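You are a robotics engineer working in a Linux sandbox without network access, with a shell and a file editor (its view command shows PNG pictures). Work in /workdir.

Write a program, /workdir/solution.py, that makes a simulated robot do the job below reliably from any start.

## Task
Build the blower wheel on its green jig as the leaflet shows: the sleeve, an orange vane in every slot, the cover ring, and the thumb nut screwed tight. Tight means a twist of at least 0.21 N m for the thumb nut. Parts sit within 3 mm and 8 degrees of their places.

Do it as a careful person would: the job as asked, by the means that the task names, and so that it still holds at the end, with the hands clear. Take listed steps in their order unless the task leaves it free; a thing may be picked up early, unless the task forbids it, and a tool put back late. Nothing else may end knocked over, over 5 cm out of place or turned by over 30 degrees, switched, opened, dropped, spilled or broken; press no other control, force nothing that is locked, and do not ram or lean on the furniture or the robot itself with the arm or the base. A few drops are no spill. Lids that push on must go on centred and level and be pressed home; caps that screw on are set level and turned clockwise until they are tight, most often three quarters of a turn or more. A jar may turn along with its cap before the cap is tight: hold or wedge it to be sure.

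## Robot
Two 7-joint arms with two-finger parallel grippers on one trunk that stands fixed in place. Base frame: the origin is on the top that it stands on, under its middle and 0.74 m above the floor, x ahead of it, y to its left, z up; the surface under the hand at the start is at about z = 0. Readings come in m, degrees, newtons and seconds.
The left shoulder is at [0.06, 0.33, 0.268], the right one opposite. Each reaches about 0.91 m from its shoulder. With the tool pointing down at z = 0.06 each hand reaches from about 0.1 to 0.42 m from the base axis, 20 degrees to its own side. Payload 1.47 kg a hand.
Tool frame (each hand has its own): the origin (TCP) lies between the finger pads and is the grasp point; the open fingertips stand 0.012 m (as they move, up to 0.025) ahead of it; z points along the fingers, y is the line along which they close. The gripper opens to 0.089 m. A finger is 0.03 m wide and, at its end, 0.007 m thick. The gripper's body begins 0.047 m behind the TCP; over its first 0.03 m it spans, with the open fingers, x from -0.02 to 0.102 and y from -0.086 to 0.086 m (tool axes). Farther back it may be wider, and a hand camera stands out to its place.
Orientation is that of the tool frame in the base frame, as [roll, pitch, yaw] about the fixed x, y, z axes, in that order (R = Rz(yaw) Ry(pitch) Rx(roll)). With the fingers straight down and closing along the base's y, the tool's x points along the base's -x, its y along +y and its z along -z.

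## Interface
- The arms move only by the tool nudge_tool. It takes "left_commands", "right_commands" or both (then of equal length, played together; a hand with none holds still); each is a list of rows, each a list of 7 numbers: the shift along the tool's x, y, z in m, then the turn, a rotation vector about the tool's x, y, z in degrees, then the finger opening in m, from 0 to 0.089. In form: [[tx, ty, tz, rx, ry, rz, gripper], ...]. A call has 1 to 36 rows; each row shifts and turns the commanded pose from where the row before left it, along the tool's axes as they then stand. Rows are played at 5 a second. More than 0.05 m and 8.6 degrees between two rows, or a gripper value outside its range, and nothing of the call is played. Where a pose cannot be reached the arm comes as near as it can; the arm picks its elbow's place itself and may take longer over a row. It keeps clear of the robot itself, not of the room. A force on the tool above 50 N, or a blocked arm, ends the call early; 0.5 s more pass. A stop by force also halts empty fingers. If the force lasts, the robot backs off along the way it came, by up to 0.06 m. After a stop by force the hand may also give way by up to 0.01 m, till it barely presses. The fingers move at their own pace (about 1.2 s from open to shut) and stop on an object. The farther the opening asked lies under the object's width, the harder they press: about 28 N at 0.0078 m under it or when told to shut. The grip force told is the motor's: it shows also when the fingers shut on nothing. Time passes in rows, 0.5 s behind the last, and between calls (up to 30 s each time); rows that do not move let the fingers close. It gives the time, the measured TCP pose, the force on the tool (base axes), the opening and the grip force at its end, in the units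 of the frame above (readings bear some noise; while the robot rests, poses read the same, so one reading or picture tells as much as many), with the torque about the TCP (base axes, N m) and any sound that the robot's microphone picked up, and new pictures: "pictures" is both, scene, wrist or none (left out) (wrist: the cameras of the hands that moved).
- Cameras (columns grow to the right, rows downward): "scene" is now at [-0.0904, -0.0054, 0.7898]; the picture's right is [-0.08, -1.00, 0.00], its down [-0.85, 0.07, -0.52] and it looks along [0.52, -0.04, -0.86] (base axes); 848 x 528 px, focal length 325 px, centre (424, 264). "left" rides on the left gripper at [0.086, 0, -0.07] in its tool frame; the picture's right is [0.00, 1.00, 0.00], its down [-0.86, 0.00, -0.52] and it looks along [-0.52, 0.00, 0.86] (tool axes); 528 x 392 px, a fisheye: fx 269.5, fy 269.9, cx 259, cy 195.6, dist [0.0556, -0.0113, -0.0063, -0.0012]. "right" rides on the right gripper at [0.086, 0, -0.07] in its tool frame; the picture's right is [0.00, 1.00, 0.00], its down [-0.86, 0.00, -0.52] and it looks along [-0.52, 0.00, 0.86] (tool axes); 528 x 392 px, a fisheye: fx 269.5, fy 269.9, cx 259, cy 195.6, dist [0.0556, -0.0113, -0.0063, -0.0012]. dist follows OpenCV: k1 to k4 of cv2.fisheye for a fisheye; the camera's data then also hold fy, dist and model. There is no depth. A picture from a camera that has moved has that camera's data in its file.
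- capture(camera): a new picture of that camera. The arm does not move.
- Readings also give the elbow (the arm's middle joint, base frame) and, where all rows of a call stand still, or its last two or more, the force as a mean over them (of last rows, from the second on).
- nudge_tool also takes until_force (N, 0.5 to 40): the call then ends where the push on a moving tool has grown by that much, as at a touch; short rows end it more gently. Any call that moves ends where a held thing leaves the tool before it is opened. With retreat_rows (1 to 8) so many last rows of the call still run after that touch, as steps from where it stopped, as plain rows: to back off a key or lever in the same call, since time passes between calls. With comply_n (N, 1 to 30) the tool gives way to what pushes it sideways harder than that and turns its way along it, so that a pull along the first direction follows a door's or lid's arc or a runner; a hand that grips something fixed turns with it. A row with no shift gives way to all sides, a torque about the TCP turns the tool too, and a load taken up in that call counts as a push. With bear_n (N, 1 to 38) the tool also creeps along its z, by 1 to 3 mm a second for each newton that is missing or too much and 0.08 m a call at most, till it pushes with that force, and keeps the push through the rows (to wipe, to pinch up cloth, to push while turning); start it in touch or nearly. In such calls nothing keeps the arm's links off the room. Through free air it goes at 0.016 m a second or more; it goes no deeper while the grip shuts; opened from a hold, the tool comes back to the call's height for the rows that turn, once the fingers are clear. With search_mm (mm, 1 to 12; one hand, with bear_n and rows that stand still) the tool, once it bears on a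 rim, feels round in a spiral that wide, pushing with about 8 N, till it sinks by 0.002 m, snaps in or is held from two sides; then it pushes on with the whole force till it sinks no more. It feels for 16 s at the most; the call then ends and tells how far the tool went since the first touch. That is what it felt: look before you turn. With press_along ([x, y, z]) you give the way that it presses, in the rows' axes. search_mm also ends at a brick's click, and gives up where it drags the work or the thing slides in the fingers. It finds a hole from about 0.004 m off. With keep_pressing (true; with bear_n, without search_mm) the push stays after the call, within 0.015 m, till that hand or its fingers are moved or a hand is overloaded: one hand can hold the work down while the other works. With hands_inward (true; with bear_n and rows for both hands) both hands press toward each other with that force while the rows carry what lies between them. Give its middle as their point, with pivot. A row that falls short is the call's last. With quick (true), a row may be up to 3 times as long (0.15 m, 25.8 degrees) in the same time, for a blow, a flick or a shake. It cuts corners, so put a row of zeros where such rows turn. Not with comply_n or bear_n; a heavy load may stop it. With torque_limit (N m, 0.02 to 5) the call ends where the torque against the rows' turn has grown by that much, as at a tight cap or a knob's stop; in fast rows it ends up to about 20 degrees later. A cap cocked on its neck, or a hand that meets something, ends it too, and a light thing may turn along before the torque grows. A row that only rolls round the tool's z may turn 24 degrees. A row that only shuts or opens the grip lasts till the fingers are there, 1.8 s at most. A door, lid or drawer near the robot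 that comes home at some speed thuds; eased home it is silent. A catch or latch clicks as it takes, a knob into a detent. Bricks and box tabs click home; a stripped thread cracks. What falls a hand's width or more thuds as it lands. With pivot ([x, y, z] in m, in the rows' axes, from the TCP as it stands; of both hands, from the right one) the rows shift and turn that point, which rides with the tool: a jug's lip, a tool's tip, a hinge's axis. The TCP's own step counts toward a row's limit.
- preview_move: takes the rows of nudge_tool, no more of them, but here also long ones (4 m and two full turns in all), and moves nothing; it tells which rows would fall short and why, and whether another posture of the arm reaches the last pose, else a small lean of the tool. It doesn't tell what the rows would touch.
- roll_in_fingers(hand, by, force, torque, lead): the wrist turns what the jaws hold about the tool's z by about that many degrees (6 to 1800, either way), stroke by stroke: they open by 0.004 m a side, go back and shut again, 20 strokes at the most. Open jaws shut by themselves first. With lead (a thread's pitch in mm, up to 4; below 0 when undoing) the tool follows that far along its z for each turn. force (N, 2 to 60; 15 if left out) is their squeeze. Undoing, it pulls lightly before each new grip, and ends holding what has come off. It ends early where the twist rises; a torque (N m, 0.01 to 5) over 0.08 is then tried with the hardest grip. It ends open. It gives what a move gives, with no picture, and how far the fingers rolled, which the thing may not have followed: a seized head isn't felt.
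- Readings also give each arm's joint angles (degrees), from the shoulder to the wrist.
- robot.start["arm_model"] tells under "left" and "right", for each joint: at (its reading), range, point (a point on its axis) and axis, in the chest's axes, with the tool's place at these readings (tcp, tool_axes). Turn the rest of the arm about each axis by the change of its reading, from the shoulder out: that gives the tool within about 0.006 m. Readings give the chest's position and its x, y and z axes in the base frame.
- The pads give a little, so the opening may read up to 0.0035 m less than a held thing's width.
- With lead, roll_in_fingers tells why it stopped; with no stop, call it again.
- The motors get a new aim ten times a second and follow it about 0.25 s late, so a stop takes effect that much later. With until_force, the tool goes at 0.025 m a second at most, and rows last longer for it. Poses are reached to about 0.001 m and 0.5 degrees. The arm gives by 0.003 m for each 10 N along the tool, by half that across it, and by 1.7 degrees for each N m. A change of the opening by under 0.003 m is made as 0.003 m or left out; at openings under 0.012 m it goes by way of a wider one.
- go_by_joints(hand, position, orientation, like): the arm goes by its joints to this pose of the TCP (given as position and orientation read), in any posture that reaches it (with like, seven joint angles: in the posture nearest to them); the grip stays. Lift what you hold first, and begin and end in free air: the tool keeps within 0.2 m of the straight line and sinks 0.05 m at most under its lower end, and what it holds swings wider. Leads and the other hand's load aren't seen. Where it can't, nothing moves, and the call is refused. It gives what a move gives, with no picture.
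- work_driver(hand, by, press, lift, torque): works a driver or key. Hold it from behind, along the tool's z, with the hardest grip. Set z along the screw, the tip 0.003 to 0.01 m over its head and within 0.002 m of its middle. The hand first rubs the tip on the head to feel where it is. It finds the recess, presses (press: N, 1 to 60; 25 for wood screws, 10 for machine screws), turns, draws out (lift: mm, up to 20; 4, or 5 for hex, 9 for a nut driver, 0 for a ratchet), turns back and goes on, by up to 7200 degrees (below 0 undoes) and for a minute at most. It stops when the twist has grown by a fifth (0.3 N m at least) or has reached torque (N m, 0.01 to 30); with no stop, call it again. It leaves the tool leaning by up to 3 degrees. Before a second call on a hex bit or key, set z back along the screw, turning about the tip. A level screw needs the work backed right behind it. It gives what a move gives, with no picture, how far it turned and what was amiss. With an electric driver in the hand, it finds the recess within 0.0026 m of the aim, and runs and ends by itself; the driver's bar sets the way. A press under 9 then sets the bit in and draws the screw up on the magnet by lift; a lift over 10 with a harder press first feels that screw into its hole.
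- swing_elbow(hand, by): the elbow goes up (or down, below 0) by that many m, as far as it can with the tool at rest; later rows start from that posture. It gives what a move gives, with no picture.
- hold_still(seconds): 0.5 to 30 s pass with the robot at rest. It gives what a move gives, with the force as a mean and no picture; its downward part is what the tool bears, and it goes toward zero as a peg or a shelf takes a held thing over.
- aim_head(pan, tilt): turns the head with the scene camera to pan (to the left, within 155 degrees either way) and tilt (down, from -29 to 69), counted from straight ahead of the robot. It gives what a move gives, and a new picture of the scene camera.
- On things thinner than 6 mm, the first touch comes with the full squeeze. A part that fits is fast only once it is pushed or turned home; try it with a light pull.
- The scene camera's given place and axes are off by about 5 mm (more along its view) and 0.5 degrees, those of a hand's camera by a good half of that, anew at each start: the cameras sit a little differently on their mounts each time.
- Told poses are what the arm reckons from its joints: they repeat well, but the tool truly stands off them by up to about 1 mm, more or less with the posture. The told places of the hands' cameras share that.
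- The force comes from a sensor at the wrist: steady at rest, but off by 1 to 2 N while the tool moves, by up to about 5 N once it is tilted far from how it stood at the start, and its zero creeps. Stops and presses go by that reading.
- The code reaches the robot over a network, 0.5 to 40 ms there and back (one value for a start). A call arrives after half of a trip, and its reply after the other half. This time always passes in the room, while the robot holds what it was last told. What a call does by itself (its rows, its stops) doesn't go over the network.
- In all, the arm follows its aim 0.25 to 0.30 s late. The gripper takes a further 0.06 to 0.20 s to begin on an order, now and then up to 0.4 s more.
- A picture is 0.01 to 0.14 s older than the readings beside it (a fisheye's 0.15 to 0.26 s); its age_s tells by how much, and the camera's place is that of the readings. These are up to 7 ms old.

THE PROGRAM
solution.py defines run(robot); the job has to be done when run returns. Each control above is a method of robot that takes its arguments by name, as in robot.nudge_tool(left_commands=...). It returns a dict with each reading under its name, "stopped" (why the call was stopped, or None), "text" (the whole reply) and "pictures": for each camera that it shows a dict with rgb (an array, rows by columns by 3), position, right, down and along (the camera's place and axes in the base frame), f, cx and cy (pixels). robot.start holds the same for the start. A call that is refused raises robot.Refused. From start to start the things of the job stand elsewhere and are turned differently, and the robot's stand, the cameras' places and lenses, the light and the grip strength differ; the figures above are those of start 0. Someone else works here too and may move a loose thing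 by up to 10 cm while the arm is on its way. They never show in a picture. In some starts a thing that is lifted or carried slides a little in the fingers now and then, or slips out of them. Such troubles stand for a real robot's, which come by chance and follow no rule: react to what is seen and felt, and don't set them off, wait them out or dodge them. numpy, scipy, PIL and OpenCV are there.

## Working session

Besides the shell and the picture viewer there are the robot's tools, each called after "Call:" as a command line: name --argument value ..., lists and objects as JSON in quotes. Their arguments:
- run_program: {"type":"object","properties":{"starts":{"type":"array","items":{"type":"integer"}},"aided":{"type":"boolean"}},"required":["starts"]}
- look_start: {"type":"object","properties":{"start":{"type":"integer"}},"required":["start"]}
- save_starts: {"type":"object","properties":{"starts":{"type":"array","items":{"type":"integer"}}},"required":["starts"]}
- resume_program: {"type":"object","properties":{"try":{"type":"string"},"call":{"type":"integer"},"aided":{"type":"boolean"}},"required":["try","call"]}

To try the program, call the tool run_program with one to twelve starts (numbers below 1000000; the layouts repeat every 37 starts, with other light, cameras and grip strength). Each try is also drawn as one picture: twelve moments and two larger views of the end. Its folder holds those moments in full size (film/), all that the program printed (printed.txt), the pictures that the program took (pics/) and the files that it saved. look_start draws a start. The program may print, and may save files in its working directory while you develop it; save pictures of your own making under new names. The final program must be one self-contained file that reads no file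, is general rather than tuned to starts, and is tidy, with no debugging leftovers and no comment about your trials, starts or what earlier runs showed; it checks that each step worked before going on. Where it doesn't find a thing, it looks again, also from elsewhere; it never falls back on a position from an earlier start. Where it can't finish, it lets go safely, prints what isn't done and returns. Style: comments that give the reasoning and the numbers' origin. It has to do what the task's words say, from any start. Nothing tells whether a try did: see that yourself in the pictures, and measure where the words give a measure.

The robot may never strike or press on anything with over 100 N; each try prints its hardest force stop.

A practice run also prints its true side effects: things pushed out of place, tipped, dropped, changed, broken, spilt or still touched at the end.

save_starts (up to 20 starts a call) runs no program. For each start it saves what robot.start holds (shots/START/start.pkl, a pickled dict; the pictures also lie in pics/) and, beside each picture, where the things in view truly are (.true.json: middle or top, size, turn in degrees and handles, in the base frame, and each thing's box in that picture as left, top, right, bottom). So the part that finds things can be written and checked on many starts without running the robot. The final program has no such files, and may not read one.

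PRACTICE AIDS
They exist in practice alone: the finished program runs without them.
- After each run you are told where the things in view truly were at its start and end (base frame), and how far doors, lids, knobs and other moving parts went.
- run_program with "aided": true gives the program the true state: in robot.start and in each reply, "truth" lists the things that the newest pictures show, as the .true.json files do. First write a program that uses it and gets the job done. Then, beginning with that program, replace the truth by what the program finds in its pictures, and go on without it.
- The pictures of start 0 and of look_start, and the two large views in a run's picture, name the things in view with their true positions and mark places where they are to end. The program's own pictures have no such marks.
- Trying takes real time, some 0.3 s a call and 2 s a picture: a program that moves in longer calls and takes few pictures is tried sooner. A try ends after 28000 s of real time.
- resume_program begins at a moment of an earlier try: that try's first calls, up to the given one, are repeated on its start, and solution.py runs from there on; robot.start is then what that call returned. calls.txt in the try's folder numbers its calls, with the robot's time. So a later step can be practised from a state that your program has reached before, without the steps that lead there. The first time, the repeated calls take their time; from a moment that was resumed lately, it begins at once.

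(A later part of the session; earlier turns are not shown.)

```bash
cd /workdir; cat dev/p3_job.py
```

```text
# ------------------------------------------------------------------ keeping clear

def hand_outline(opening):
    """Points on the gripper in its tool frame: fingers, their links, camera, body and wrist."""
    finger = [(0.0, TIP), (0.007, TIP), (0.010, 0.005), (0.018, -0.020), (0.034, -0.036), (0.042, -0.050)]
    points = [(x, side * (opening / 2 + y), z) for x in (-0.015, 0, 0.015) for side in (-1, 1) for y, z in finger]
    points += [(x, y, z) for x in (0.04, 0.07, 0.102) for y in (-0.025, 0, 0.025) for z in (-0.047, -0.09)]
    points += [(*(0.055 * heading(a)[:2]), z) for a in range(0, 360, 30) for z in (-0.08, -0.14, -0.20, -0.27)]
    return np.array(points)


def lifted(pose):
    """The pose raised to travel height; less beside the shoulder, where the wrist would meet the upper arm."""
    return pose.at(max(pose.place[2], np.interp(apart(pose.place, SHOULDER), (0.11, 0.15), (0.115, TRAVEL))))


def leaflet_gap(points, leaflet):
    foot, direction = leaflet
    back, left = (points - foot) @ heading(direction), (points - foot) @ heading(direction + 90)
    front = (points[..., 2] * LEAFLET_RUN - back * LEAFLET_HEIGHT) / np.hypot(LEAFLET_RUN, LEAFLET_HEIGHT)
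    # The next kit's leaflet goes on where this one ends on the left.
    return np.max([front, -left - LEAFLET_WIDTH / 2, points[..., 2] - LEAFLET_HEIGHT], axis=0)


# ------------------------------------------------------------------ the job

class Builder:
    def __init__(self, robot):
        self.robot = robot
        self.hand = Hand(robot, "right")
        self.mount = np.zeros(6)
        self.disc = self.leaflet = None
        self.turn = 0.0
        self.loose = {}  # part: middle of its top, where it was last seen
        self.racked = []  # (middle of the foot, direction) of the vanes in the rack
        self.rack = []  # where the rack's pockets are
        self.filled = []  # numbers of the slots that hold a vane
        self.mounted = []
        self.wheel_top = POCKET_TOP  # height of the wheel's rim so far
        self.taken_at = None  # the grasp at which the held thing stood

    # ---- looking and getting about

    def look(self, tag=''):
        reply = self.robot.capture(camera="right")
        save(reply, self, tag)  # dev
        return View(reply["pictures"]["right"], self.mount)

    def posts(self, skip=None):
        """What stands on the bench, as upright cylinders: (middle, radius, height)."""
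        posts = [(SHOULDER, 0.063, 0.015), (SHOULDER, 0.05, 0.4), (np.zeros(3), 0.045, 0.8),
                 (self.disc, 0.085, DISC_TOP), (self.disc, DISC_RADIUS, self.wheel_top), (self.disc, 0.015, 0.1)]
        for foot, _ in self.racked:
            posts += [(foot, VANE_WIDTH / 2, RACK_FLOOR + VANE_HEIGHT)]
        posts += [(foot, 0.024, RACK_TOP) for foot in self.rack]
        for part, place in self.loose.items():
            if part is not skip:
                posts += [(place, part.radius, part.height)] + [(place, RING_OUTER, RING_PLATE)] * (part is RING)
        return posts

    def clearance(self, pose, opening, skip=None):
        points = pose.place + hand_outline(opening) @ pose.axes.T
        gaps = [np.maximum(np.linalg.norm(points[:, :2] - middle[:2], axis=1) - radius, points[:, 2] - height).min()
                for middle, radius, height in self.posts(skip)]
        return min(*gaps, leaflet_gap(points, self.leaflet).min())

    def roomy(self, pose):
        """The nearest upright pose where the hand can turn all round, clear of leaflet and shoulder."""
        place = at_height(pose.place, max(pose.place[2], TRAVEL))
        if self.leaflet:
            foot, direction = self.leaflet
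            sweep = 0.12 - (place[2] + 0.047) * LEAFLET_RUN / LEAFLET_HEIGHT
            if place[2] < 0.23:
                place = place - heading(direction) * max((place - foot) @ heading(direction) + sweep + 0.02, 0)
        reach = apart(place, SHOULDER)
        place = at_height(SHOULDER + (place - SHOULDER) * max(0.22 / reach, 1), place[2])
        return Pose(place, pose.yaw)

    def way(self, start, goal, stride=1):
        """Poses that lead up, over and down to the goal."""
        up, over = lifted(start), lifted(goal)
        stops = [up, over]
        if apart(start.place, goal.place) > 0.06 or abs(start.yaw - goal.yaw) > 20:
            stops = [up, self.roomy(up), self.roomy(over), over]
        return [up] + [pose for a, b in zip(stops, stops[1:]) for pose in arc(a, b, stride)] + [goal]

    def travel(self, goal, opening=None, rest=0):
        if opening is not None and self.hand.place[2] < 0.11:
            self.hand.go(lifted(self.hand.pose))  # the fingers spread only once they are clear
        self.hand.go(*self.way(self.hand.pose, goal), opening=opening, rest=rest)

    def can_visit(self, *goals):
        stops = [self.hand.pose, *goals]
        return self.hand.reaches([pose for a, b in zip(stops, stops[1:]) for pose in self.way(a, b, stride=4)])

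    # ---- finding out where things are

    def park_left_arm(self):
        """The left hand starts over the bench: up above the leaflet, then off to its own side."""
        left = Hand(self.robot, "left")
        x, y, _ = left.place
        left.go(*(Pose(np.array(p), left.pose.yaw) for p in ((x - 0.03, y, 0.34), (0.36, 0.1, 0.34), (0.25, 0.45, 0.34))))

    def survey(self):
        """Three overlapping views of the bench, from above the leaflet's top edge."""
        views = []
        for y in sorted((-0.40, -0.19, 0.03), reverse=bool(self.hand.place[1] > -0.19)):
            self.travel(Pose(np.array([0.35, y, 0.25]), 0.0), WIDE, rest=3)
            views.append(self.look('survey'))
        return views

    def set_up(self):
        self.park_left_arm()
        scene = View(self.robot.capture(camera="scene")["pictures"]["scene"])
        start = self.hand.pose.at(0.32)
        self.hand.go(start, *arc(start, Pose(np.array([0.35, -0.40, 0.30]), 0.0)))
        views = self.survey()
        jigs = [jig for jig in map(spot_jig, views + [scene]) if jig is not None]
        if not jigs:
            raise Trouble("the green jig is not to be seen")
        jig = np.median(jigs, axis=0)
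        self.leaflet = fit_leaflet([scene] + views, jig)

        # Views from all round tell the camera's shift; the far ones tell how it is turned.
        near = []
        for yaw in (-70, 10, 90, 170):
            self.travel(Pose(at_height(jig, 0.14) - 0.025 * heading(yaw), yaw), rest=3)
            near.append(self.look('disc'))
        jig = np.median([jig] + [place for place in map(spot_jig, near) if place is not None], axis=0)
        log('jig', mm(jig))  # dev
        self.disc, self.turn, self.mount, share = fit_disc(near + views, jig, 0.0, self.mount, calibrate=True)
        log('disc', mm(self.disc), self.turn, mm(self.mount[:3]), np.degrees(self.mount[3:]), share)  # dev
        log('   ', [(mm(r[0] - self.disc)[:2], round(r[1], 2), round(r[3], 2)) for r in (fit_disc([v], self.disc, self.turn, self.mount) for v in near)])  # dev
        for view in views + near:
            view.set_mount(self.mount)
        self.find_rack(views + near)
        for part in (RING, NUT, SLEEVE):
            self.find_part(part, views + near)

    def find_rack(self, views):
        rack = fit_rack(views, lambda p: (leaflet_gap(p, self.leaflet) > 0.01) & (np.linalg.norm(p - self.disc, axis=-1) > 0.09))
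        self.rack, self.facing = list(rack_feet(rack)), rack[2]
        self.racked = [(foot, rack[2]) for foot in self.rack if any(vane_shows(view, foot, rack[2]) > 0.8 for view in views)]
        log('rack', mm(rack[:2]), rack[2], len(self.racked))  # dev

    def find_part(self, part, views):
        """Note the place that most views agree on, less those where something else is known to be."""
        others = [(place, 0.058 if other is RING else 0.02) for other, place in self.loose.items() if part is SLEEVE]
        others += [(self.disc, 0.09), (SHOULDER, 0.068)] + [(foot, 0.02) for foot in self.rack]
        found = []
        for view in views:
            for score, place in spot_part(view, part):
                if all(apart(place, middle) > radius for middle, radius in others) and leaflet_gap(at_height(place, 0), self.leaflet) > 0.005:
                    place, bore, outline = measure_top(view, part, place)
                    found.append((score + bore * outline, place))
        votes = [(sum(s for s, other in found if apart(place, other) < 0.008), score, place) for score, place in found]
        log(part.name, [(round(v, 2), round(s, 2), *mm(p)[:2].round()) for v, s, p in votes])  # dev
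        if votes and max(vote[0] for vote in votes) > 0.6:
            self.loose[part] = max(votes, key=lambda vote: vote[:2])[2]

    def locate(self, part):
        """Where the part was last seen; failing that, look about here and then over the whole bench."""
        if part not in self.loose:
            self.travel(self.roomy(self.hand.pose), WIDE, rest=3)
            self.find_part(part, [self.look('about')])
        for _ in range(2):
            if part not in self.loose:
                self.find_part(part, self.survey())
        if part not in self.loose:
            raise Trouble(f"the {part.name} is not to be found")
        return self.loose[part]

    def sight(self, view, part, near, within):
        """The middle of the part's top if it is still near there; otherwise its place is forgotten."""
        top, bore, outline = measure_top(view, part, near, within)
        log('   sight', part.name, mm(near), mm(top - near), round(bore, 2), round(outline, 2))  # dev
        if bore > 0.4 and bore + outline > 0.75:
            self.loose[part] = top
            return top
        del self.loose[part]
        return None

    # ---- sleeve, ring and nut

    def plan_pick(self, part, least=0.002):
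        """A pose for taking the part, upright if it can be, and a finger opening that leaves the least room; or None."""
        top, options = self.locate(part), []
        for lean, yaw, play in product((0, 8, 14, 20, 26, 32), range(0, 360, 15), (0.02, 0.012)):
            pose = Pose(top, unwound(top, yaw), lean)
            # A leaning fingertip's lower corner must not come nearer to the table.
            pose = pose.moved(-(part.hold - 0.015 * np.sin(np.radians(lean))) * UP - TIP * pose.axes[:, 2])
            room = self.clearance(pose, 2 * part.radius + play, part)
            if pose.in_reach and room > least:
                cost = lean / 10 + abs(pose.winding) / 300 - 100 * min(room, 0.02) - 60 * play
                options.append((cost, pose, 2 * part.radius + play))
        for _, pose, opening in sorted(options, key=lambda option: option[0])[:80]:
            if self.can_visit(pose, self.roomy(pose)):
                return pose, opening
        return None

    def pick(self, part):
        """Take the part from the table; returns the middle of its top in the tool frame and a spoke's angle to the hand."""
        hand = self.hand
        for _ in range(6):
            plan = self.plan_pick(part)
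            if plan is None:
                raise Trouble(f"the {part.name} lies out of reach")
            top, (grasp, opening) = self.loose[part], plan
            self.travel(grasp.moved(0.06 * UP), opening, rest=3)
            view = self.look('hover')
            seen = self.sight(view, part, top, 0.012)
            if seen is None:
                continue
            spoke = spoke_angle(view, at_height(seen, RING_PLATE)) if part is RING else 0.0
            grasp = grasp.moved(seen - top)
            hand.go(grasp.moved(0.05 * UP))
            if hand.lower(grasp, step=0.004) > 0.001:
                continue
            hand.follow([], rest=3)
            if self.sight(self.look('down'), part, seen, 0.004) is None:
                continue
            hand.grip(0.0)
            if abs(hand.opening - 2 * part.radius) > 0.004:
                hand.grip(opening)
                continue
            del self.loose[part]
            self.taken_at = grasp
            held = (seen - hand.felt_place) @ hand.felt_axes
            hand.go(grasp.moved(0.01 * UP), step=0.004)
            return held, spoke - grasp.yaw
        raise Trouble(f"the {part.name} could not be gripped")

    def sink(self, seat, force, slack, search):
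        """Lower what is held to its seat, feeling round for the hole if it is caught; returns the way left."""
        hand = self.hand
        left = hand.lower(seat.moved(-0.005 * UP), force, step=0.001) - 0.005
        log('   left', mm(left))  # dev
        if left > slack:
            hand.follow([], rest=2, bear_n=6, search_mm=search, press_along=[float(v) for v in -UP @ hand.axes])
            left = hand.felt_place[2] - seat.place[2]
            log('   searched', mm((hand.felt_place - seat.place) @ seat.axes))  # dev
        return left

    def release(self, play):
        self.hand.grip(self.hand.opening + play)
        self.taken_at = None

    def put_down(self, pose):
        self.travel(pose.moved(0.015 * UP))
        self.sink(pose, 4, 0.003, 1)
        self.release(0.012)
        self.hand.go(lifted(self.hand.pose))

    def bare_spot(self):
        """The place beside the jig that is farthest from everything else, the shoulder above all."""
        def room(spot):
            return min(leaflet_gap(spot, self.leaflet) - 0.03, apart(spot, SHOULDER) - 0.2,
                       *(apart(spot, middle) - radius for middle, radius, _ in self.posts()))

        return max((at_height(self.disc, 0) + r * heading(a) for r in (0.13, 0.15, 0.17) for a in range(0, 360, 10)), key=room)

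    def free_nut(self):
        """A nut between the shoulder and the jig can be hemmed in once the vanes stand: move it first."""
        self.wheel_top = RING.seat + RING_PLATE
        hemmed_in = self.plan_pick(NUT, least=0.006) is None
        self.wheel_top = POCKET_TOP
        if hemmed_in:
            log('NOTE nut hemmed in')  # dev
            held, _ = self.pick(NUT)
            top = at_height(self.bare_spot(), NUT.height)
            poses = [Pose(top, unwound(top, yaw), self.hand.pose.lean) for yaw in range(0, 360, 15)]
            poses = [pose.moved(-pose.axes @ held) for pose in poses if abs(pose.winding) < 140]
            self.put_down(max(poses, key=lambda pose: min(self.clearance(pose, 0.045), 0.03) - 1e-5 * abs(pose.winding)))
            self.loose[NUT] = top

    def mount_part(self, part):
        """Put the part on the spindle; returns the height of its top."""
        hand = self.hand
        held, spoke = self.pick(part)
        outward = bearing(self.disc - SHOULDER)
        # The leaflet shows one of the ring's spokes pointing ahead.
        yaw = outward + (wrap(-spoke - outward, 120) if part is RING else 0)
        pose = Pose(self.disc, yaw, hand.pose.lean)
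        pose = Pose(at_height(self.disc, SPINDLE_TOP + part.height) - pose.axes @ (held * [1, 0, 1]), yaw, pose.lean)
        seat = pose.moved((part.seat - SPINDLE_TOP) * UP)
        for _ in range(3):
            self.travel(pose.moved(0.004 * UP), rest=3)
            view = self.look('over')
            expected = hand.felt_place + hand.felt_axes @ held
            top, *fit = measure_top(view, part, expected)
            log('   shift', part.name, mm((top - expected) @ hand.felt_axes), fit, hand.opening)  # dev
            # The nut stops on its thread, some 7.5 mm short of its seat.
            slack = 0.010 if part is NUT else 0.003
            left = self.sink(seat, 4, slack, 3)
            if left < slack + 0.002:
                self.release(0.012)
                self.mounted.append(part)
                return part.seat + part.height + left
        raise Trouble(f"the {part.name} does not go down the spindle")

    def tighten(self, top):
        hand = self.hand
        grasp = Pose(at_height(self.disc, top - 0.010 + TIP), bearing(self.disc - SHOULDER))
        self.travel(grasp.moved(0.02 * UP), 2 * NUT.radius + 0.016)
        hand.lower(grasp)
        for _ in range(5):
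            reply = self.robot.roll_in_fingers(hand="right", by=1800, force=15, torque=0.32, lead=1.25)
            hand.settle(reply)
            log('   rolled', reply['stopped'], reply.get('fingers rolled'), 'left', mm(hand.felt_place[2] - grasp.place[2] + top - NUT.seat - NUT.height), hand.pose.yaw, reply['right_joint angles'][6])  # dev
            if reply["stopped"]:
                break
        log(reply['text'])  # dev

    # ---- vanes

    def plan_vane(self, k):
        """The vane to take for slot k, with the poses for taking it and for setting it."""
        middle, direction = slot_pose(self.disc, self.turn, k)
        options = []
        for index, (foot, facing) in enumerate(self.racked):
            for lean, a, b in product((0, 8, 14, 20, 26), (0, 180), (0, 180)):
                poses = [Pose(p, unwound(p, yaw), lean) for p, yaw in ((foot, facing + a), (middle, direction + b))]
                poses = [p.moved((VANE_HEIGHT - VANE_HOLD) * UP - TIP * p.axes[:, 2]) for p in poses]
                if all(p.in_reach for p in poses):
                    cost = lean / 10 + sum(abs(p.winding) for p in poses) / 200 + 8 * apart(foot, SHOULDER)
                    options.append((cost, index, *poses))
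        for _, index, grasp, seat in sorted(options, key=lambda option: option[0])[:40]:
            if self.can_visit(grasp, seat):
                return index, grasp, seat
        raise Trouble("no vane can be brought to its slot")

    def set_vane(self, k):
        hand = self.hand
        index, grasp, seat = self.plan_vane(k)
        foot, _ = self.racked.pop(index)
        self.travel(grasp.moved(0.025 * UP), 0.024)
        hand.lower(grasp, step=0.004)
        hand.grip(0.0)
        if hand.opening < VANE_THICK / 2:
            raise Dropped("the fingers shut on nothing")
        self.taken_at = grasp
        held = (foot - hand.felt_place) @ hand.felt_axes * [1, 0, 1]
        corner = held + VANE_WIDTH / 2 * heading(grasp.yaw) @ grasp.axes
        hand.go(grasp.moved(0.012 * UP), step=0.004)
        for _ in range(4):
            # From this height the slot's near half shows in front of the vane.
            self.travel(seat.moved(0.028 * UP), rest=3)
            view = self.look('vover')
            shift = vane_corner(view, hand.felt_place + hand.felt_axes @ corner, hand.felt_axes)
            if shift is None:
                raise Dropped("the vane is not in the fingers")
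            centre, turn, _, share = fit_disc([view], self.disc, self.turn, self.mount, [k])
            middle, direction = slot_pose(centre, turn, k)
            aim = Pose(middle, seat.yaw + wrap(direction - seat.yaw, 180), seat.lean)
            aim = aim.moved(-aim.axes @ (held + [0, shift[0], 0]))
            log('   corner', shift, mm(held), 'slot', mm((aim.place - seat.place) @ aim.axes), 'turn', round(turn, 2), mm(centre - self.disc), round(share, 2), len(slot_marks(view, centre, turn, [k])))  # dev
            hand.go(aim.moved(0.010 * UP), step=0.005)
            log('   VANE', k, 'lean', seat.lean)  # dev
            left = self.sink(aim, 10, 0.002, 1)
            hand.follow([], rest=2)
            sunk = vane_corner(self.look('vseat'), hand.felt_place + hand.felt_axes @ corner, hand.felt_axes)
            log('   sunk', sunk, mm((hand.felt_place - aim.place) @ aim.axes))  # dev
            # In the slot its foot is hidden; beside the pocket it would go just as deep, but show.
            if left < 0.002 and sunk is not None and sunk[1] - shift[1] < -0.003:
                self.release(0.0105)
                self.filled.append(k)
                self.wheel_top = RING.seat + RING_PLATE
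                hand.go(hand.pose.moved(0.03 * UP), step=0.01)
                return
            hand.go(hand.pose.moved(0.012 * UP), step=0.004)
        raise Trouble("a vane does not go into its slot")

    def take_stock(self):
        log('NOTE take stock')  # dev
        self.taken_at = None
        views = self.survey()
        self.racked = [(foot, self.facing) for foot in self.rack if any(vane_shows(view, foot, self.facing) > 0.8 for view in views)]
        log('NOTE racked', len(self.racked), 'filled', len(self.filled))  # dev

    def repeat(self, step, *args):
        for _ in range(3):
            try:
                return step(*args)
            except Dropped as trouble:
                log('NOTE', trouble, args)  # dev
                self.take_stock()
        raise Trouble("dropped again and again")


def run(robot):
    robot = Counted(robot)  # dev
    builder = Builder(robot)
    try:
        builder.set_up()
        builder.repeat(builder.mount_part, SLEEVE)
        builder.repeat(builder.free_nut)
        for k in range(SLOTS):
            builder.repeat(builder.set_vane, (k - 3) % SLOTS)
        builder.repeat(builder.mount_part, RING)
        builder.tighten(builder.repeat(builder.mount_part, NUT))
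    except Trouble as trouble:
        print(trouble); log('TROUBLE', trouble)
        if builder.taken_at: builder.put_down(builder.taken_at)
        builder.survey()
    builder.hand.follow([builder.hand.pose.at(0.2)])
    builder.look('end')
```

```bash
cd /workdir; cat /tmp/exp1.py; echo ------; cat /tmp/exp2.py; echo -----; cat dev/rep.py dev/dl.py dev/crop.py; ls runs | tail -30; python3 - <<'E'
import pickle
s=pickle.load(open('shots/0/start.pkl','rb'))
for side in ('left','right'):
    m=s['arm_model'][side]
    print(side, m if not isinstance(m,dict) else {k:v for k,v in m.items()})
E
```

```text
"""Build the blower wheel on its jig: sleeve, twelve vanes, cover ring, thumb nut.

The right arm does the work and its hand camera does the measuring. The camera's mount is
first calibrated on the wheel's disc. Every part is looked at just before it is gripped,
looked at again in the fingers, and lowered by feel; its seat is checked by depth and by eye.
Lengths are in m, angles in degrees, places in the base frame (the table is z = 0).
"""
from dataclasses import dataclass, replace
from itertools import product

import cv2
import numpy as np
from scipy.optimize import least_squares, minimize
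from scipy.spatial.transform import Rotation
import pickle, time  # dev
np.set_printoptions(suppress=True, linewidth=200, precision=4)  # dev
LOG = open('log.txt', 'w', buffering=1)  # dev
def log(*a): print(*a, file=LOG)  # dev
def mm(v): return np.round(np.asarray(v, float) * 1000, 2)  # dev
CALLS = [0]  # dev
class Counted:  # dev
    def __init__(s, r): s._r = r  # dev
    def __getattr__(s, n):  # dev
        a = getattr(s._r, n)  # dev
        if n in ('start', 'Refused'): return a  # dev
        def f(**k): CALLS[0] += 1; return a(**k)  # dev
        return f  # dev
def save(reply, b, tag):  # dev
    log(f'  {CALLS[0]} look', tag)  # dev
    d = dict(tag=tag, place=b.hand.felt_place, axes=b.hand.felt_axes, mount=b.mount, disc=b.disc, turn=b.turn, truth=reply.get('truth'))  # dev
    p = dict(reply['pictures']['right']); d['png'] = cv2.imencode('.png', p.pop('rgb'))[1]; d['pic'] = p  # dev
    pickle.dump(d, open(f'm{CALLS[0]:03d}.pkl', 'wb'))  # dev

# The kit's sizes, measured in hand camera pictures and by touch.
DISC_RADIUS, DISC_TOP = 0.075, 0.025
SPINDLE_TOP = 0.097
SLOTS, SLOT_RADIUS, SLOT_SLANT = 12, 0.058, 35.0  # slant: against the disc's radius
POCKET_TOP = 0.032  # each slot is a raised pocket with a 1.2 mm chamfer all round
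VANE_WIDTH, VANE_THICK, VANE_HEIGHT = 0.026, 0.002, 0.042
VANE_HOLD = 0.0145  # how far the fingertips reach down past a vane's top
RACK_FLOOR, RACK_TOP = 0.006, 0.014
RACK_PITCH = 0.056, 0.038  # three pockets along the vanes' width, four across
LEAFLET_WIDTH, LEAFLET_HEIGHT, LEAFLET_RUN, LEAFLET_DEPTH = 0.42, 0.265, 0.134, 0.193


@dataclass(frozen=True)
class Part:
    """A part with a bore that goes onto the spindle."""
    name: str
    radius: float  # of the round top that the fingers take
    height: float
    seat: float  # height of its foot in the finished wheel
    hold: float  # how far the fingertips reach down past its top


SLEEVE = Part("sleeve", 0.009, 0.042, DISC_TOP, 0.020)
RING = Part("cover ring", 0.011, 0.017, DISC_TOP + 0.042, 0.012)
NUT = Part("thumb nut", 0.0145, 0.014, DISC_TOP + 0.042 + 0.017, 0.011)
BORE = 0.0043  # radius; the spindle's is 0.004
RING_INNER, RING_OUTER, RING_PLATE = 0.050, 0.075, 0.003

# The part of the table where the kit can lie: x from, x to, y from, y to.
BENCH = (-0.02, 0.58, -0.62, 0.28)
UP = np.array([0.0, 0.0, 1.0])


def heading(angle):
    """Level unit vectors at these angles from the base's x."""
    a = np.radians(angle)
    return np.stack([np.cos(a), np.sin(a), np.zeros_like(a)], -1)


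def bearing(v):
    return float(np.degrees(np.arctan2(v[1], v[0])))


def wrap(angle, period=360.0):
    return (angle + period / 2) % period - period / 2


def at_height(p, z):
    return np.array([p[0], p[1], z], float)


def apart(a, b):
    return float(np.hypot(a[0] - b[0], a[1] - b[1]))


# ------------------------------------------------------------------ seeing

class View:
    """One picture with its camera's geometry and the colour maps made from it."""

    def __init__(self, picture, mount=None):
        self.told_origin = np.array(picture["position"], float)
        axes = np.column_stack([picture["right"], picture["down"], picture["along"]])
        self.told_axes = Rotation.from_matrix(axes).as_matrix()
        self.focal = np.array([picture["f"], picture.get("fy", picture["f"])])
        self.centre = np.array([picture["cx"], picture["cy"]])
        self.dist = picture["dist"] if picture.get("model") == "fisheye" else None
        self.set_mount(np.zeros(6) if mount is None else mount)

        # Most of any picture is grey (table, walls, robot), which tells the colour cast.
        rgb = np.asarray(picture["rgb"], np.float32)
        flat = rgb[::4, ::4].reshape(-1, 3)
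        grey = flat[(np.ptp(flat, axis=1) < 0.25 * flat[:, 1]) & (flat[:, 1] > 50)]
        if len(grey):
            rgb = rgb / np.median(grey / grey[:, 1:2], axis=0)
        r, g, b = np.moveaxis(rgb, -1, 0)
        self.light = (r + g) / 2  # the parts are warm, the table is bluish
        self.warmth, self.redness = r - b, r - g
        self.tint = np.clip((r - g) / (r + 15), 0.05, 0.4)  # as redness, but shadows hardly change it
        # Typical colours: vane (140, 65, 25), nut (160, 120, 30), jig (45, 100, 60).
        self.orange = np.float32((r - g > 0.34 * r) & (r - b > 0.58 * r) & (g - b > 0.1 * r) & (r > 35))
        self.yellow = np.float32((r - g < 0.36 * r) & (g - b > 0.32 * r) & (r > g) & (r > 40))
        self.green = np.float32((g - r > 0.25 * g) & (g - b > 0.2 * g) & (g > 25))

    def set_mount(self, mount):
        """Correct the told pose by a shift and a rotation vector in the camera's own axes."""
        self.origin = self.told_origin + self.told_axes @ mount[:3]
        self.axes = self.told_axes @ Rotation.from_rotvec(mount[3:]).as_matrix()

    def _stretch(self, angle):
        return np.polyval([*self.dist[::-1], 1.0], angle ** 2)

    def pixels(self, points):
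        q = (np.asarray(points, float) - self.origin) @ self.axes
        if self.dist is None:
            return q[..., :2] / np.maximum(q[..., 2:], 1e-6) * self.focal + self.centre
        off = np.hypot(q[..., 0], q[..., 1]) + 1e-12
        angle = np.minimum(np.arctan2(off, q[..., 2]), 1.35)  # the lens model ends there
        return q[..., :2] * (angle * self._stretch(angle) / off)[..., None] * self.focal + self.centre

    def rays(self, pixels):
        m = (np.asarray(pixels, float) - self.centre) / self.focal
        if self.dist is None:
            return np.concatenate([m, np.ones_like(m[..., :1])], -1) @ self.axes.T
        off = np.hypot(m[..., 0], m[..., 1]) + 1e-12
        angle = off
        for _ in range(10):
            angle = off / self._stretch(angle)
        q = np.concatenate([m * (np.sin(angle) / off)[..., None], np.cos(angle)[..., None]], -1)
        return q @ self.axes.T

    def on_plane(self, pixels, point, normal=UP):
        rays = self.rays(pixels)
        return self.origin + rays * (((point - self.origin) @ normal) / (rays @ normal))[..., None]

    def sample(self, image, points, outside=0.0):
        """Values of one of the colour maps where these points show."""
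        uv = self.pixels(points).astype(np.float32)
        grid = uv.reshape(-1, uv.shape[-2], 2)
        values = cv2.remap(image, grid[..., 0], grid[..., 1], cv2.INTER_LINEAR, borderValue=outside)
        return values.reshape(uv.shape[:-1])


def level_grid(area, z, step):
    x, y = np.meshgrid(np.arange(area[0], area[1], step), np.arange(area[2], area[3], step), indexing="ij")
    return np.stack([x, y, np.full_like(x, z)], -1)


def square(p, half):
    return p[0] - half, p[0] + half, p[1] - half, p[1] + half


def shifted(image, step, radius, count=12):
    """Copies of a top view, each read this far off in one of several directions."""
    size = image.shape[::-1]
    return np.array([cv2.warpAffine(image, np.float32([[1, 0, -dy], [0, 1, -dx]]), size)
                     for dx, dy, _ in heading(np.arange(count) * 360 / count) * radius / step])


def peaks(score, grid, least, spacing, most=6):
    score, found = score.copy(), []
    while len(found) < most and score.max() > least:
        i = np.unravel_index(score.argmax(), score.shape)
        found.append((float(score[i]), grid[i]))
        score[np.linalg.norm(grid - grid[i], axis=-1) < spacing] = -np.inf
    return found


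def spot_jig(view):
    """The jig's middle to about a centimetre: a green collar round something that is not."""
    step = 0.003
    grid = level_grid(BENCH, 0.012, step)
    green = view.sample(view.green, grid)
    collar = shifted(cv2.dilate(green, np.ones((3, 3))), step, 0.079, 36).mean(0)
    score = collar - shifted(green, step, 0.05).mean(0)
    found = peaks(cv2.GaussianBlur(score, (0, 0), 1), grid, 0.3, 0.1, 1)
    return found[0][1] if found else None


def spot_part(view, part, area=BENCH):
    """Places where the part may stand, best first: rings brighter than their inside and outside."""
    if part is RING:
        z, step, radii, least = RING_PLATE, 0.003, (0.040, 0.062, 0.084), 0.25
    elif part is NUT:
        z, step, radii, least = part.height, 0.0015, (0.0, 0.0095, 0.024), 0.4
    else:
        z, step, radii, least = part.height, 0.001, (0.001, 0.0066, 0.0125), 0.06
    grid = level_grid(area, z, step)
    light = np.log(view.sample(view.light, grid, 255.0) + 15)
    image = view.sample(view.yellow, grid) if part is NUT else light
    inner, band, outer = (shifted(image, step, r) for r in radii)
    if part is NUT:
        # A nut printed on the leaflet has paper round it, which is brighter than the nut.
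        paper = np.median(shifted(light, step, radii[2]) - shifted(light, step, radii[1]), axis=0) > 0.35
        score = cv2.GaussianBlur(band.mean(0) - outer.mean(0), (0, 0), 1) - paper
    else:
        # Spokes, glints and neighbours may spoil a few directions, the ring's more than the sleeve's.
        score = np.sort(np.minimum(band - inner, band - outer), axis=0)[4 if part is RING else 1]
    return [(s, at_height(p, part.height)) for s, p in peaks(score, grid, least, 2 * radii[1])]


def edge_offsets(profiles, offsets, blur=2.5):
    """Where each row of values falls most steeply, and by how much it falls there."""
    smooth = cv2.GaussianBlur(np.float32(profiles), (0, 1), blur)
    fall = -np.gradient(smooth, axis=1)
    best = np.clip(np.nan_to_num(fall[:, 2:-2]).argmax(1) + 2, 2, len(offsets) - 3)
    rows = np.arange(len(fall))
    a, b, c = (fall[rows, best + k] for k in (-1, 0, 1))
    fine = np.clip(0.5 * (a - c) / np.minimum(a - 2 * b + c, -1e-6), -1, 1)
    return offsets[best] + fine * (offsets[1] - offsets[0]), b * blur * 2.5


def circle_edge(view, image, centre, radius, reach, sign=1, axes=np.eye(3), count=60):
    """Points on a circle's edge where the image falls (sign 1) or rises (-1) outward."""
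    spokes = heading(np.arange(count) * 360 / count) @ axes.T
    offsets = np.linspace(-reach, reach, 41)
    profiles = view.sample(image, centre + spokes[:, None] * (radius + offsets)[:, None], np.nan)
    found, fall = edge_offsets(sign * profiles, offsets)
    good = np.isfinite(profiles).all(1) & (fall > 0.3 * np.percentile(np.nan_to_num(fall), 75)) & (fall > 2)
    return (centre + spokes * (radius + found)[:, None])[good]


def fit_circles(view, centre, circles, axes=np.eye(3)):
    """Fit circles (image, height over centre, radius, sign) that share one axis.

    Returns the middle and, for each circle, the share of it that lies where it should.
    """
    centre, shares = np.array(centre, float), []
    for reach, slack in ((0.0025, 0.0006), (0.002, 0.0003), (0.0015, 0.0002)):
        edges = [(circle_edge(view, image, centre + axes[:, 2] * dz, radius, reach, sign, axes) - centre) @ axes
                 for image, dz, radius, sign in circles]
        if sum(map(len, edges)) < 20:
            return centre, [0.0] * len(circles)

        def misses(shift):
            return [np.linalg.norm(e[:, :2] - shift, axis=1) - c[2] for e, c in zip(edges, circles)]

        shift = least_squares(lambda s: np.concatenate(misses(s)) / slack, [0.0, 0.0],
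                              loss="cauchy", x_scale=0.001).x
        shares = [float((abs(m) < 0.0006).sum() / 60) for m in misses(shift)]
        centre = centre + axes[:, :2] @ shift
    return centre, shares


def measure_top(view, part, guess, within=0.010, axes=np.eye(3)):
    """The middle of the part's top face near the guess, and how well its bore and its outline fit.

    The dark bore shows against any background; the outline does not.
    """
    step = 0.0005
    grid = guess + level_grid(square((0, 0), within + 0.008), 0.0, step) @ axes.T
    light = np.log(view.sample(view.light, grid, 255.0) + 15)
    score = np.sort(shifted(light, step, 0.0064), axis=0)[1] - shifted(light, step, 0.0022).mean(0)
    score[np.linalg.norm(grid - guess, axis=-1) > within] = 0
    if score.max() < 0.15:
        return guess, 0.0, 0.0
    outline = view.warmth if part is NUT else view.light
    centre, shares = fit_circles(view, grid.reshape(-1, 3)[score.argmax()],
                                 [(view.light, 0, BORE, -1), (outline, 0, part.radius, 1)], axes)
    return centre, *shares


def spoke_angle(view, centre):
    """Direction of one of the ring's three spokes; centre is the middle of its plate."""
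    angles = np.arange(0.0, 360.0)
    points = centre + heading(angles)[:, None] * np.linspace(0.028, 0.045, 8)[:, None]
    light = view.sample(view.light, points).mean(1)
    folded = np.median(light.reshape(3, 120), axis=0)
    return bearing((np.maximum(folded - np.percentile(folded, 80), 0) @ heading(3 * angles[:120]))) / 3


def slot_pose(centre, turn, k):
    """Middle of slot k's floor and the direction of its length."""
    angle = turn + 360 / SLOTS * k
    return at_height(centre, DISC_TOP) + SLOT_RADIUS * heading(angle), angle + SLOT_SLANT


def slot_profiles(view, centre, turn, k, along, across):
    middle, direction = slot_pose(centre, turn, k)
    # The dark mouth of a slot lies under its chamfer.
    points = (at_height(middle, POCKET_TOP - 0.001) + heading(direction) * along[:, None, None]
              + heading(direction + 90) * across[:, None])
    return points, view.sample(view.light, points, np.nan)


def disc_turn(view, centre):
    """How the ring of slots is turned, to about half a degree: where it lies darkest."""
    turns = np.arange(-15, 15, 0.5)
    along, across = np.linspace(-0.011, 0.011, 8), np.array([-0.0023, 0.0, 0.0023])
    darkness = [np.nanmean([slot_profiles(view, centre, t, k, along, across)[1] @ [1, -2, 1] for k in range(SLOTS)])
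                for t in turns]
    return float(turns[np.argmax(darkness)])


def slot_marks(view, centre, turn, slots):
    """(slot, pixel) pairs on the dark middle lines of those slots that show well."""
    marks = []
    across = np.linspace(-0.005, 0.005, 101)
    offsets = across[25:-25]
    kernel = np.where(abs(offsets) < 0.0012, -1.0, 0.0) + np.where(abs(abs(offsets) - 0.0018) < 0.0006, 1.0, 0.0)
    for k in slots:
        middle, direction = slot_pose(centre, turn, k)
        sight = view.origin - middle
        if abs(sight @ heading(direction + 90)) > 0.5 * sight[2]:
            continue  # seen too much from the side, where a lit wall shifts the dark line
        for half in (-0.007, 0.007):
            points, light = slot_profiles(view, centre, turn, k, half + np.linspace(-0.004, 0.004, 9), across)
< truncated lines 321-1972 >
...he shoulder and the jig can be hemmed in once the vanes stand: move it first."""
        self.wheel_top = RING.seat + RING_PLATE
        hemmed_in = self.plan_pick(NUT, least=0.006) is None
        self.wheel_top = POCKET_TOP
        if hemmed_in:
            log('NOTE nut hemmed in')  # dev
            held, _ = self.pick(NUT)
            top = at_height(self.bare_spot(), NUT.height)
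            poses = [Pose(top, unwound(top, yaw), self.hand.pose.lean) for yaw in range(0, 360, 15)]
            poses = [pose.moved(-pose.axes @ held) for pose in poses if abs(pose.winding) < 140]
            self.put_down(max(poses, key=lambda pose: min(self.clearance(pose, 0.045), 0.03) - 1e-5 * abs(pose.winding)))
            self.loose[NUT] = top

    def mount_part(self, part):
        """Put the part on the spindle; returns the height of its top."""
        hand = self.hand
        held, spoke = self.pick(part)
        outward = bearing(self.disc - SHOULDER)
        # The leaflet shows one of the ring's spokes pointing ahead.
        yaw = outward + (wrap(-spoke - outward, 120) if part is RING else 0)
        pose = Pose(self.disc, yaw, hand.pose.lean)
        pose = Pose(at_height(self.disc, SPINDLE_TOP + part.height) - pose.axes @ (held * [1, 0, 1]), yaw, pose.lean)
        seat = pose.moved((part.seat - SPINDLE_TOP) * UP)
        for _ in range(3):
            self.travel(pose.moved(0.004 * UP), rest=3)
            view = self.look('over')
            expected = hand.felt_place + hand.felt_axes @ held
            top, *fit = measure_top(view, part, expected)
            log('   shift', part.name, mm((top - expected) @ hand.felt_axes), fit, hand.opening)  # dev
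            # The nut stops on its thread, some 7.5 mm short of its seat.
            slack = 0.010 if part is NUT else 0.003
            left = self.sink(seat, 4, slack, 3)
            if left < slack + 0.002:
                self.release(0.012)
                self.mounted.append(part)
                return part.seat + part.height + left
        raise Trouble(f"the {part.name} does not go down the spindle")

    def tighten(self, top):
        hand = self.hand
        grasp = Pose(at_height(self.disc, top - 0.010 + TIP), bearing(self.disc - SHOULDER))
        self.travel(grasp.moved(0.02 * UP), 2 * NUT.radius + 0.016)
        hand.lower(grasp)
        for _ in range(5):
            reply = self.robot.roll_in_fingers(hand="right", by=1800, force=15, torque=0.32, lead=1.25)
            hand.settle(reply)
            log('   rolled', reply['stopped'], reply.get('fingers rolled'), 'left', mm(hand.felt_place[2] - grasp.place[2] + top - NUT.seat - NUT.height), hand.pose.yaw, reply['right_joint angles'][6])  # dev
            if reply["stopped"]:
                break
        log(reply['text'])  # dev

    # ---- vanes

    def plan_vane(self, k):
        """The vane to take for slot k, with the poses for taking it and for setting it."""
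        middle, direction = slot_pose(self.disc, self.turn, k)
        options = []
        for index, (foot, facing) in enumerate(self.racked):
            for lean, a, b in product((0, 8, 14, 20, 26), (0, 180), (0, 180)):
                poses = [Pose(p, unwound(p, yaw), lean) for p, yaw in ((foot, facing + a), (middle, direction + b))]
                poses = [p.moved((VANE_HEIGHT - VANE_HOLD) * UP - TIP * p.axes[:, 2]) for p in poses]
                if all(p.in_reach for p in poses):
                    cost = lean / 10 + sum(abs(p.winding) for p in poses) / 200 + 8 * apart(foot, SHOULDER)
                    options.append((cost, index, *poses))
        for _, index, grasp, seat in sorted(options, key=lambda option: option[0])[:40]:
            if self.can_visit(grasp, seat):
                return index, grasp, seat
        raise Trouble("no vane can be brought to its slot")

    def set_vane(self, k):
        hand = self.hand
        index, grasp, seat = self.plan_vane(k)
        foot, _ = self.racked.pop(index)
        self.travel(grasp.moved(0.025 * UP), 0.024)
        hand.lower(grasp, step=0.004)
        hand.grip(0.0)
        if hand.opening < VANE_THICK / 2:
            raise Dropped("the fingers shut on nothing")
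        self.taken_at = grasp
        held = (foot - hand.felt_place) @ hand.felt_axes * [1, 0, 1]
        corner = held + VANE_WIDTH / 2 * heading(grasp.yaw) @ grasp.axes
        hand.go(grasp.moved(0.012 * UP), step=0.004)
        for _ in range(4):
            # From this height the slot's near half shows in front of the vane.
            self.travel(seat.moved(0.028 * UP), rest=3)
            view = self.look('vover')
            shift = vane_corner(view, hand.felt_place + hand.felt_axes @ corner, hand.felt_axes)
            if shift is None:
                raise Dropped("the vane is not in the fingers")
            centre, turn, _, share = fit_disc([view], self.disc, self.turn, self.mount, [k])
            middle, direction = slot_pose(centre, turn, k)
            aim = Pose(middle, seat.yaw + wrap(direction - seat.yaw, 180), seat.lean)
            aim = aim.moved(-aim.axes @ (held + [0, shift[0], 0]))
            log('   corner', shift, mm(held), 'slot', mm((aim.place - seat.place) @ aim.axes), 'turn', round(turn, 2), mm(centre - self.disc), round(share, 2), len(slot_marks(view, centre, turn, [k])))  # dev
            hand.go(aim.moved(0.010 * UP), step=0.005)
            log('   VANE', k, 'lean', seat.lean)  # dev
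            left = self.sink(aim, 10, 0.002, 1)
            hand.follow([], rest=2)
            sunk = vane_corner(self.look('vseat'), hand.felt_place + hand.felt_axes @ corner, hand.felt_axes)
            log('   sunk', sunk, mm((hand.felt_place - aim.place) @ aim.axes))  # dev
            # In the slot its foot is hidden; beside the pocket it would go just as deep, but show.
            if left < 0.002 and sunk is not None and sunk[1] - shift[1] < -0.003:
                self.release(0.0105)
                self.filled.append(k)
                self.wheel_top = RING.seat + RING_PLATE
                hand.go(hand.pose.moved(0.03 * UP), step=0.01)
                return
            hand.go(hand.pose.moved(0.012 * UP), step=0.004)
        raise Trouble("a vane does not go into its slot")

    def take_stock(self):
        log('NOTE take stock')  # dev
        self.taken_at = None
        views = self.survey()
        self.racked = [(foot, self.facing) for foot in self.rack if any(vane_shows(view, foot, self.facing) > 0.8 for view in views)]
        log('NOTE racked', len(self.racked), 'filled', len(self.filled))  # dev

    def repeat(self, step, *args):
        for _ in range(3):
            try:
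                return step(*args)
            except Dropped as trouble:
                log('NOTE', trouble, args)  # dev
                self.take_stock()
        raise Trouble("dropped again and again")


def run(robot):
    robot = Counted(robot)  # dev
    builder = Builder(robot)
    try:
        builder.set_up()
        builder.repeat(builder.mount_part, SLEEVE)
        builder.repeat(builder.free_nut)
        for k in range(SLOTS):
            builder.repeat(builder.set_vane, (k - 3) % SLOTS)
        builder.repeat(builder.mount_part, RING)
        builder.tighten(builder.repeat(builder.mount_part, NUT))
    except Trouble as trouble:
        print(trouble); log('TROUBLE', trouble)
        if builder.taken_at: builder.put_down(builder.taken_at)
        builder.survey()
    builder.hand.follow([builder.hand.pose.at(0.2)])
    builder.look('end')

def run(robot):
    b=Builder(robot); hand=b.hand; left=Hand(robot,'left')
    b.disc=np.array([0.225,-0.175,0.025]); b.leaflet=(np.array([0.43,-0.168,0]),0.)
    def truth(tag):
        b.look(tag); r=robot.capture(camera='scene')
        v=[(t['centre'],t['yaw'],t['tilt']) for t in r['truth'] if 'vane' in t['name'] and (t['tilt']>3 or t['centre'][2]>0.06)]
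        print(tag,v,mm(hand.felt_place),hand.opening,hand.force,'L',mm(left.felt_place),left.opening,left.force)
    c=np.array([0.371,-0.22,0.0]); yaw=-169+90   # long axis
    g=Pose(c+heading(yaw)*0.016+TIP*UP,yaw)
    b.travel(g.moved(0.02*UP),0.038,rest=2)
    l=hand.lower(g.moved(-0.004*UP),force=3,step=0.001); print('touch',l,hand.felt_place,hand.force)
    hand.go(hand.pose.moved(0.0004*UP)); truth('down')
    hand.grip(0.0); truth('pinched')
    hand.go(hand.pose.moved(0.01*UP),step=0.004); truth('lifted')
    V=np.array([0.31,-0.03,0.19])   # the vane's middle
    X=np.array([1.,0,0])
    show=Pose(V,180.,0,-45); print(show.axes[:,2]); zR=show.axes[:,2]; show=show.moved(-0.016*X-0.024*zR)
    s2=Pose(show.place,180.)
    b.travel(s2); hand.go(*arc(s2,show),rest=2); truth('show'); print(hand.reply['right_joint angles'])
    vise=Pose(V+0.016*X,0.,0,-45); zL=vise.axes[:,2]; print(zL); vise=vise.moved(-0.012*zL)
    back=vise.moved(-0.06*zL)
    mid=Pose(np.array([0.30,0.20,0.30]),0.)
    way=arc(left.pose,mid,1,left.shoulder)+arc(mid,back,1,left.shoulder)
    print(left.follow(way,0.02),left.reply['left_joint angles'],left.reply['left_elbow'])
    print(left.reaches([vise]),left.text)
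    print(left.follow([vise],step=0.005,until_force=5)); truth('vise')
    left.grip(0.0); truth('both')
    hand.grip(0.045); hand.go(hand.pose.moved(-0.06*zR)); truth('released')
    up=Pose(vise.place,90.,45.); print(up.axes)
    print(left.follow([up]),left.reply['left_joint angles']); 
    top=V+0.016*X-0.037*zR
    g=Pose(top-(TIP-VANE_HOLD)*zR,90.,-45.); print(g.axes)
    hand.go(g.moved(-0.04*zR),opening=0.024,rest=2); truth('above'); print(hand.reply['right_joint angles'])
    print(hand.reaches([g]),hand.text)
    print(hand.follow([g],step=0.004,until_force=4)); hand.grip(0.0); truth('regrip')
    left.grip(0.02); left.go(up.moved(-0.08*zL)); truth('done')
    hand.go(Pose(hand.place,90.),rest=2); truth('upright'); print(hand.felt_place+0.0315*hand.felt_axes[:,2])
-----
import sys,glob,re
# short report of the logs of one run
n=lambda s:[float(x) for x in re.findall(r'-?\d+\.?\d*(?:e-?\d+)?',s)]
for f in sorted(glob.glob(f'/workdir/runs/{sys.argv[1]}_start*/log.txt'),key=lambda f:int(f.split('start')[1].split('/')[0])):
    L=open(f).read().split('\n'); out=[]; pv=0; vane=False
    for l in L:
        t=l.split()
        if not t: continue
        if t[0]=='corner':
            y,z=n(l)[:2]
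            if abs(y)>0.001 or abs(z)>0.0029: out.append(f'c({y*1000:.1f},{z*1000:.1f})')
        elif t[0]=='VANE': vane=True
        elif t[0]=='searched':
            z=n(l)[2]; out[-1]+='s' if abs(z)<1 else f's{-z:.0f}'
        elif t[0]=='sunk':
            d=None if t[1]=='None' else (n(l)[1]-z if 0 else n(l)[1])
            if d is None or d>-0.004: out.append(f'<sunk {d}>')
        elif t[0]=='shift':
            g=n(l); vane=False
            if max(map(abs,g[:2]))>1.2 or g[3]<0.6: out.append(f'[h{g[0]:.1f},{g[1]:.1f} fit{g[3]:.1f}]')
        elif t[0]=='left': out.append(('v' if abs(float(t[1]))<1 else f'v{float(t[1]):.0f}') if vane else f'L{float(t[1]):.1f}')
        elif t[0]=='rolled':
            if t[1]!='None': out.append('R'+('!' if 'torque asked' in l else l[10:60])+l.split('left')[-1].split()[0])
        elif t[0]=='preview:': pv+=1
        elif t[0] in('TROUBLE','NOTE'): out.append('<'+l.strip().replace('NOTE ','')[:70]+'>')
        elif t[0]=='sight' and (n(l)[-2]<=0.4 or sum(n(l)[-2:])<=0.75): out.append('<lost '+t[1]+'>')
    print(f.split('/')[-2].split('start')[1]+':',' '.join(out),f'pv{pv}' if pv else '')
import sys,glob,json,os,pickle
cwd=os.getcwd(); os.chdir('/tmp'); sys.path.insert(0,'/workdir/dev')
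exec(open('/workdir/solution.py').read()); os.chdir(cwd)
from mont import mont
def recs(run,tags=None):
    """records of a run, with their pictures"""
    ms=sorted(glob.glob(f'/workdir/runs/{run}/m[0-9]*.pkl'),key=lambda f:int(os.path.basename(f)[1:-4]))
    ps=[f for f in sorted(glob.glob(f'/workdir/runs/{run}/pics/*_right.png'),key=lambda f:int(os.path.basename(f).split('_')[0])) if not f.endswith('/000_right.png')]
    out=[]
    for i,m in enumerate(ms):
        d=pickle.load(open(m,'rb')); d['n']=int(os.path.basename(m)[1:-4])
        if tags and d['tag'] not in tags.split(','): continue
        if 'png' in d:
            p=d['pic']; p['rgb']=cv2.imdecode(d['png'],1)
        else:
            p=json.load(open(ps[i][:-4]+'.json')); p['rgb']=cv2.imread(ps[i])[...,::-1].copy()
        d['pic']=p; out.append(d)
    return out
import sys; sys.path.insert(0,'/workdir/dev')
from dl import *
# crop.py run[,run] tags x0,x1,y0,y1 cols scale [first last]
runs,tags,box,cols,scale=sys.argv[1:6]; x0,x1,y0,y1=map(int,box.split(','))
lo,hi=(int(sys.argv[6]),int(sys.argv[7])) if len(sys.argv)>6 else (0,9999)
ims=[]
for run in runs.split(','):
  for d in recs(run,None if tags=='all' else tags):
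    if lo<=d['n']<=hi:
        im=cv2.resize(d['pic']['rgb'][y0:y1,x0:x1,::-1],None,fx=float(scale),fy=float(scale),interpolation=cv2.INTER_CUBIC if float(scale)>=1 else cv2.INTER_AREA)
        cv2.putText(im,f"{run.split('start')[1]}:{d['n']} {d['tag']}",(3,13),0,0.45,(0,255,255),1); ims.append(im)
mont(ims,'/tmp/m.png',int(cols)); print(len(ims))
013_start12
013_start13
013_start3
013_start5
013_start6
013_start7
013_start8
013_start9
014_start8
015_start9
016_start11
016_start7
016_start8
016_start9
017_start1
017_start11
017_start14
017_start15
017_start16
017_start17
017_start18
017_start19
017_start20
017_start21
017_start8
017_start9
018_start9
019_start9
020_start9
021_start9
left {'at': [48.73, 19.0, -2.88, 83.84, 1.03, 77.02, -134.35], 'range': [[-175.0, 175.0], [-116.0, 118.0], [-175.0, 175.0], [-3.0, 181.0], [-175.0, 175.0], [-95.0, 178.0], [-175.0, 175.0]], 'point': [[0.06, 0.33, 0.0], [0.06, 0.33, 0.0], [0.1229, 0.2583, 0.2771], [0.1576, 0.2228, 0.26], [0.4015, -0.0298, 0.2596], [0.4015, -0.0298, 0.2596], [0.4546, -0.0846, 0.1628]], 'axis': [[0.0, 0.0, -1.0], [0.7516, 0.6596, 0.0], [-0.2147, 0.2447, -0.9455], [0.7193, 0.6945, 0.0164], [-0.6799, 0.699, 0.2218], [0.7167, 0.6974, -0.0011], [-0.0012, 0.0028, 1.0]], 'slides': [False, False, False, False, False, False, False], 'tcp': [0.4548, -0.085, 0.013], 'tool_axes': [[-1.0, 0.0022, -0.0012], [0.0022, 1.0, -0.0028], [0.0012, -0.0028, -1.0]]}
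right {'at': [-72.15, -14.69, 0.45, 109.85, 0.11, 84.88, 108.28], 'range': [[-175.0, 175.0], [-116.0, 118.0], [-175.0, 175.0], [-3.0, 181.0], [-175.0, 175.0], [-95.0, 178.0], [-175.0, 175.0]], 'point': [[0.06, -0.33, 0.0], [0.06, -0.33, 0.0], [0.0372, -0.2593, 0.2835], [0.0532, -0.3075, 0.2968], [0.1625, -0.638, 0.3432], [0.1625, -0.638, 0.3432], [0.1863, -0.7101, 0.2461]], 'axis': [[0.0, 0.0, 1.0], [0.9518, 0.3066, 0.0], [-0.0778, 0.2414, 0.9673], [0.9495, 0.3137, -0.002], [0.3123, -0.9457, -0.0898], [0.9496, 0.3136, 0.0], [-0.0002, 0.0006, -1.0]], 'slides': [False, False, False, False, False, False, False], 'tcp': [0.1863, -0.71, 0.0963], 'tool_axes': [[-1.0, 0.0002, 0.0002], [0.0002, 1.0, 0.0006], [-0.0002, 0.0006, -1.0]]}
```

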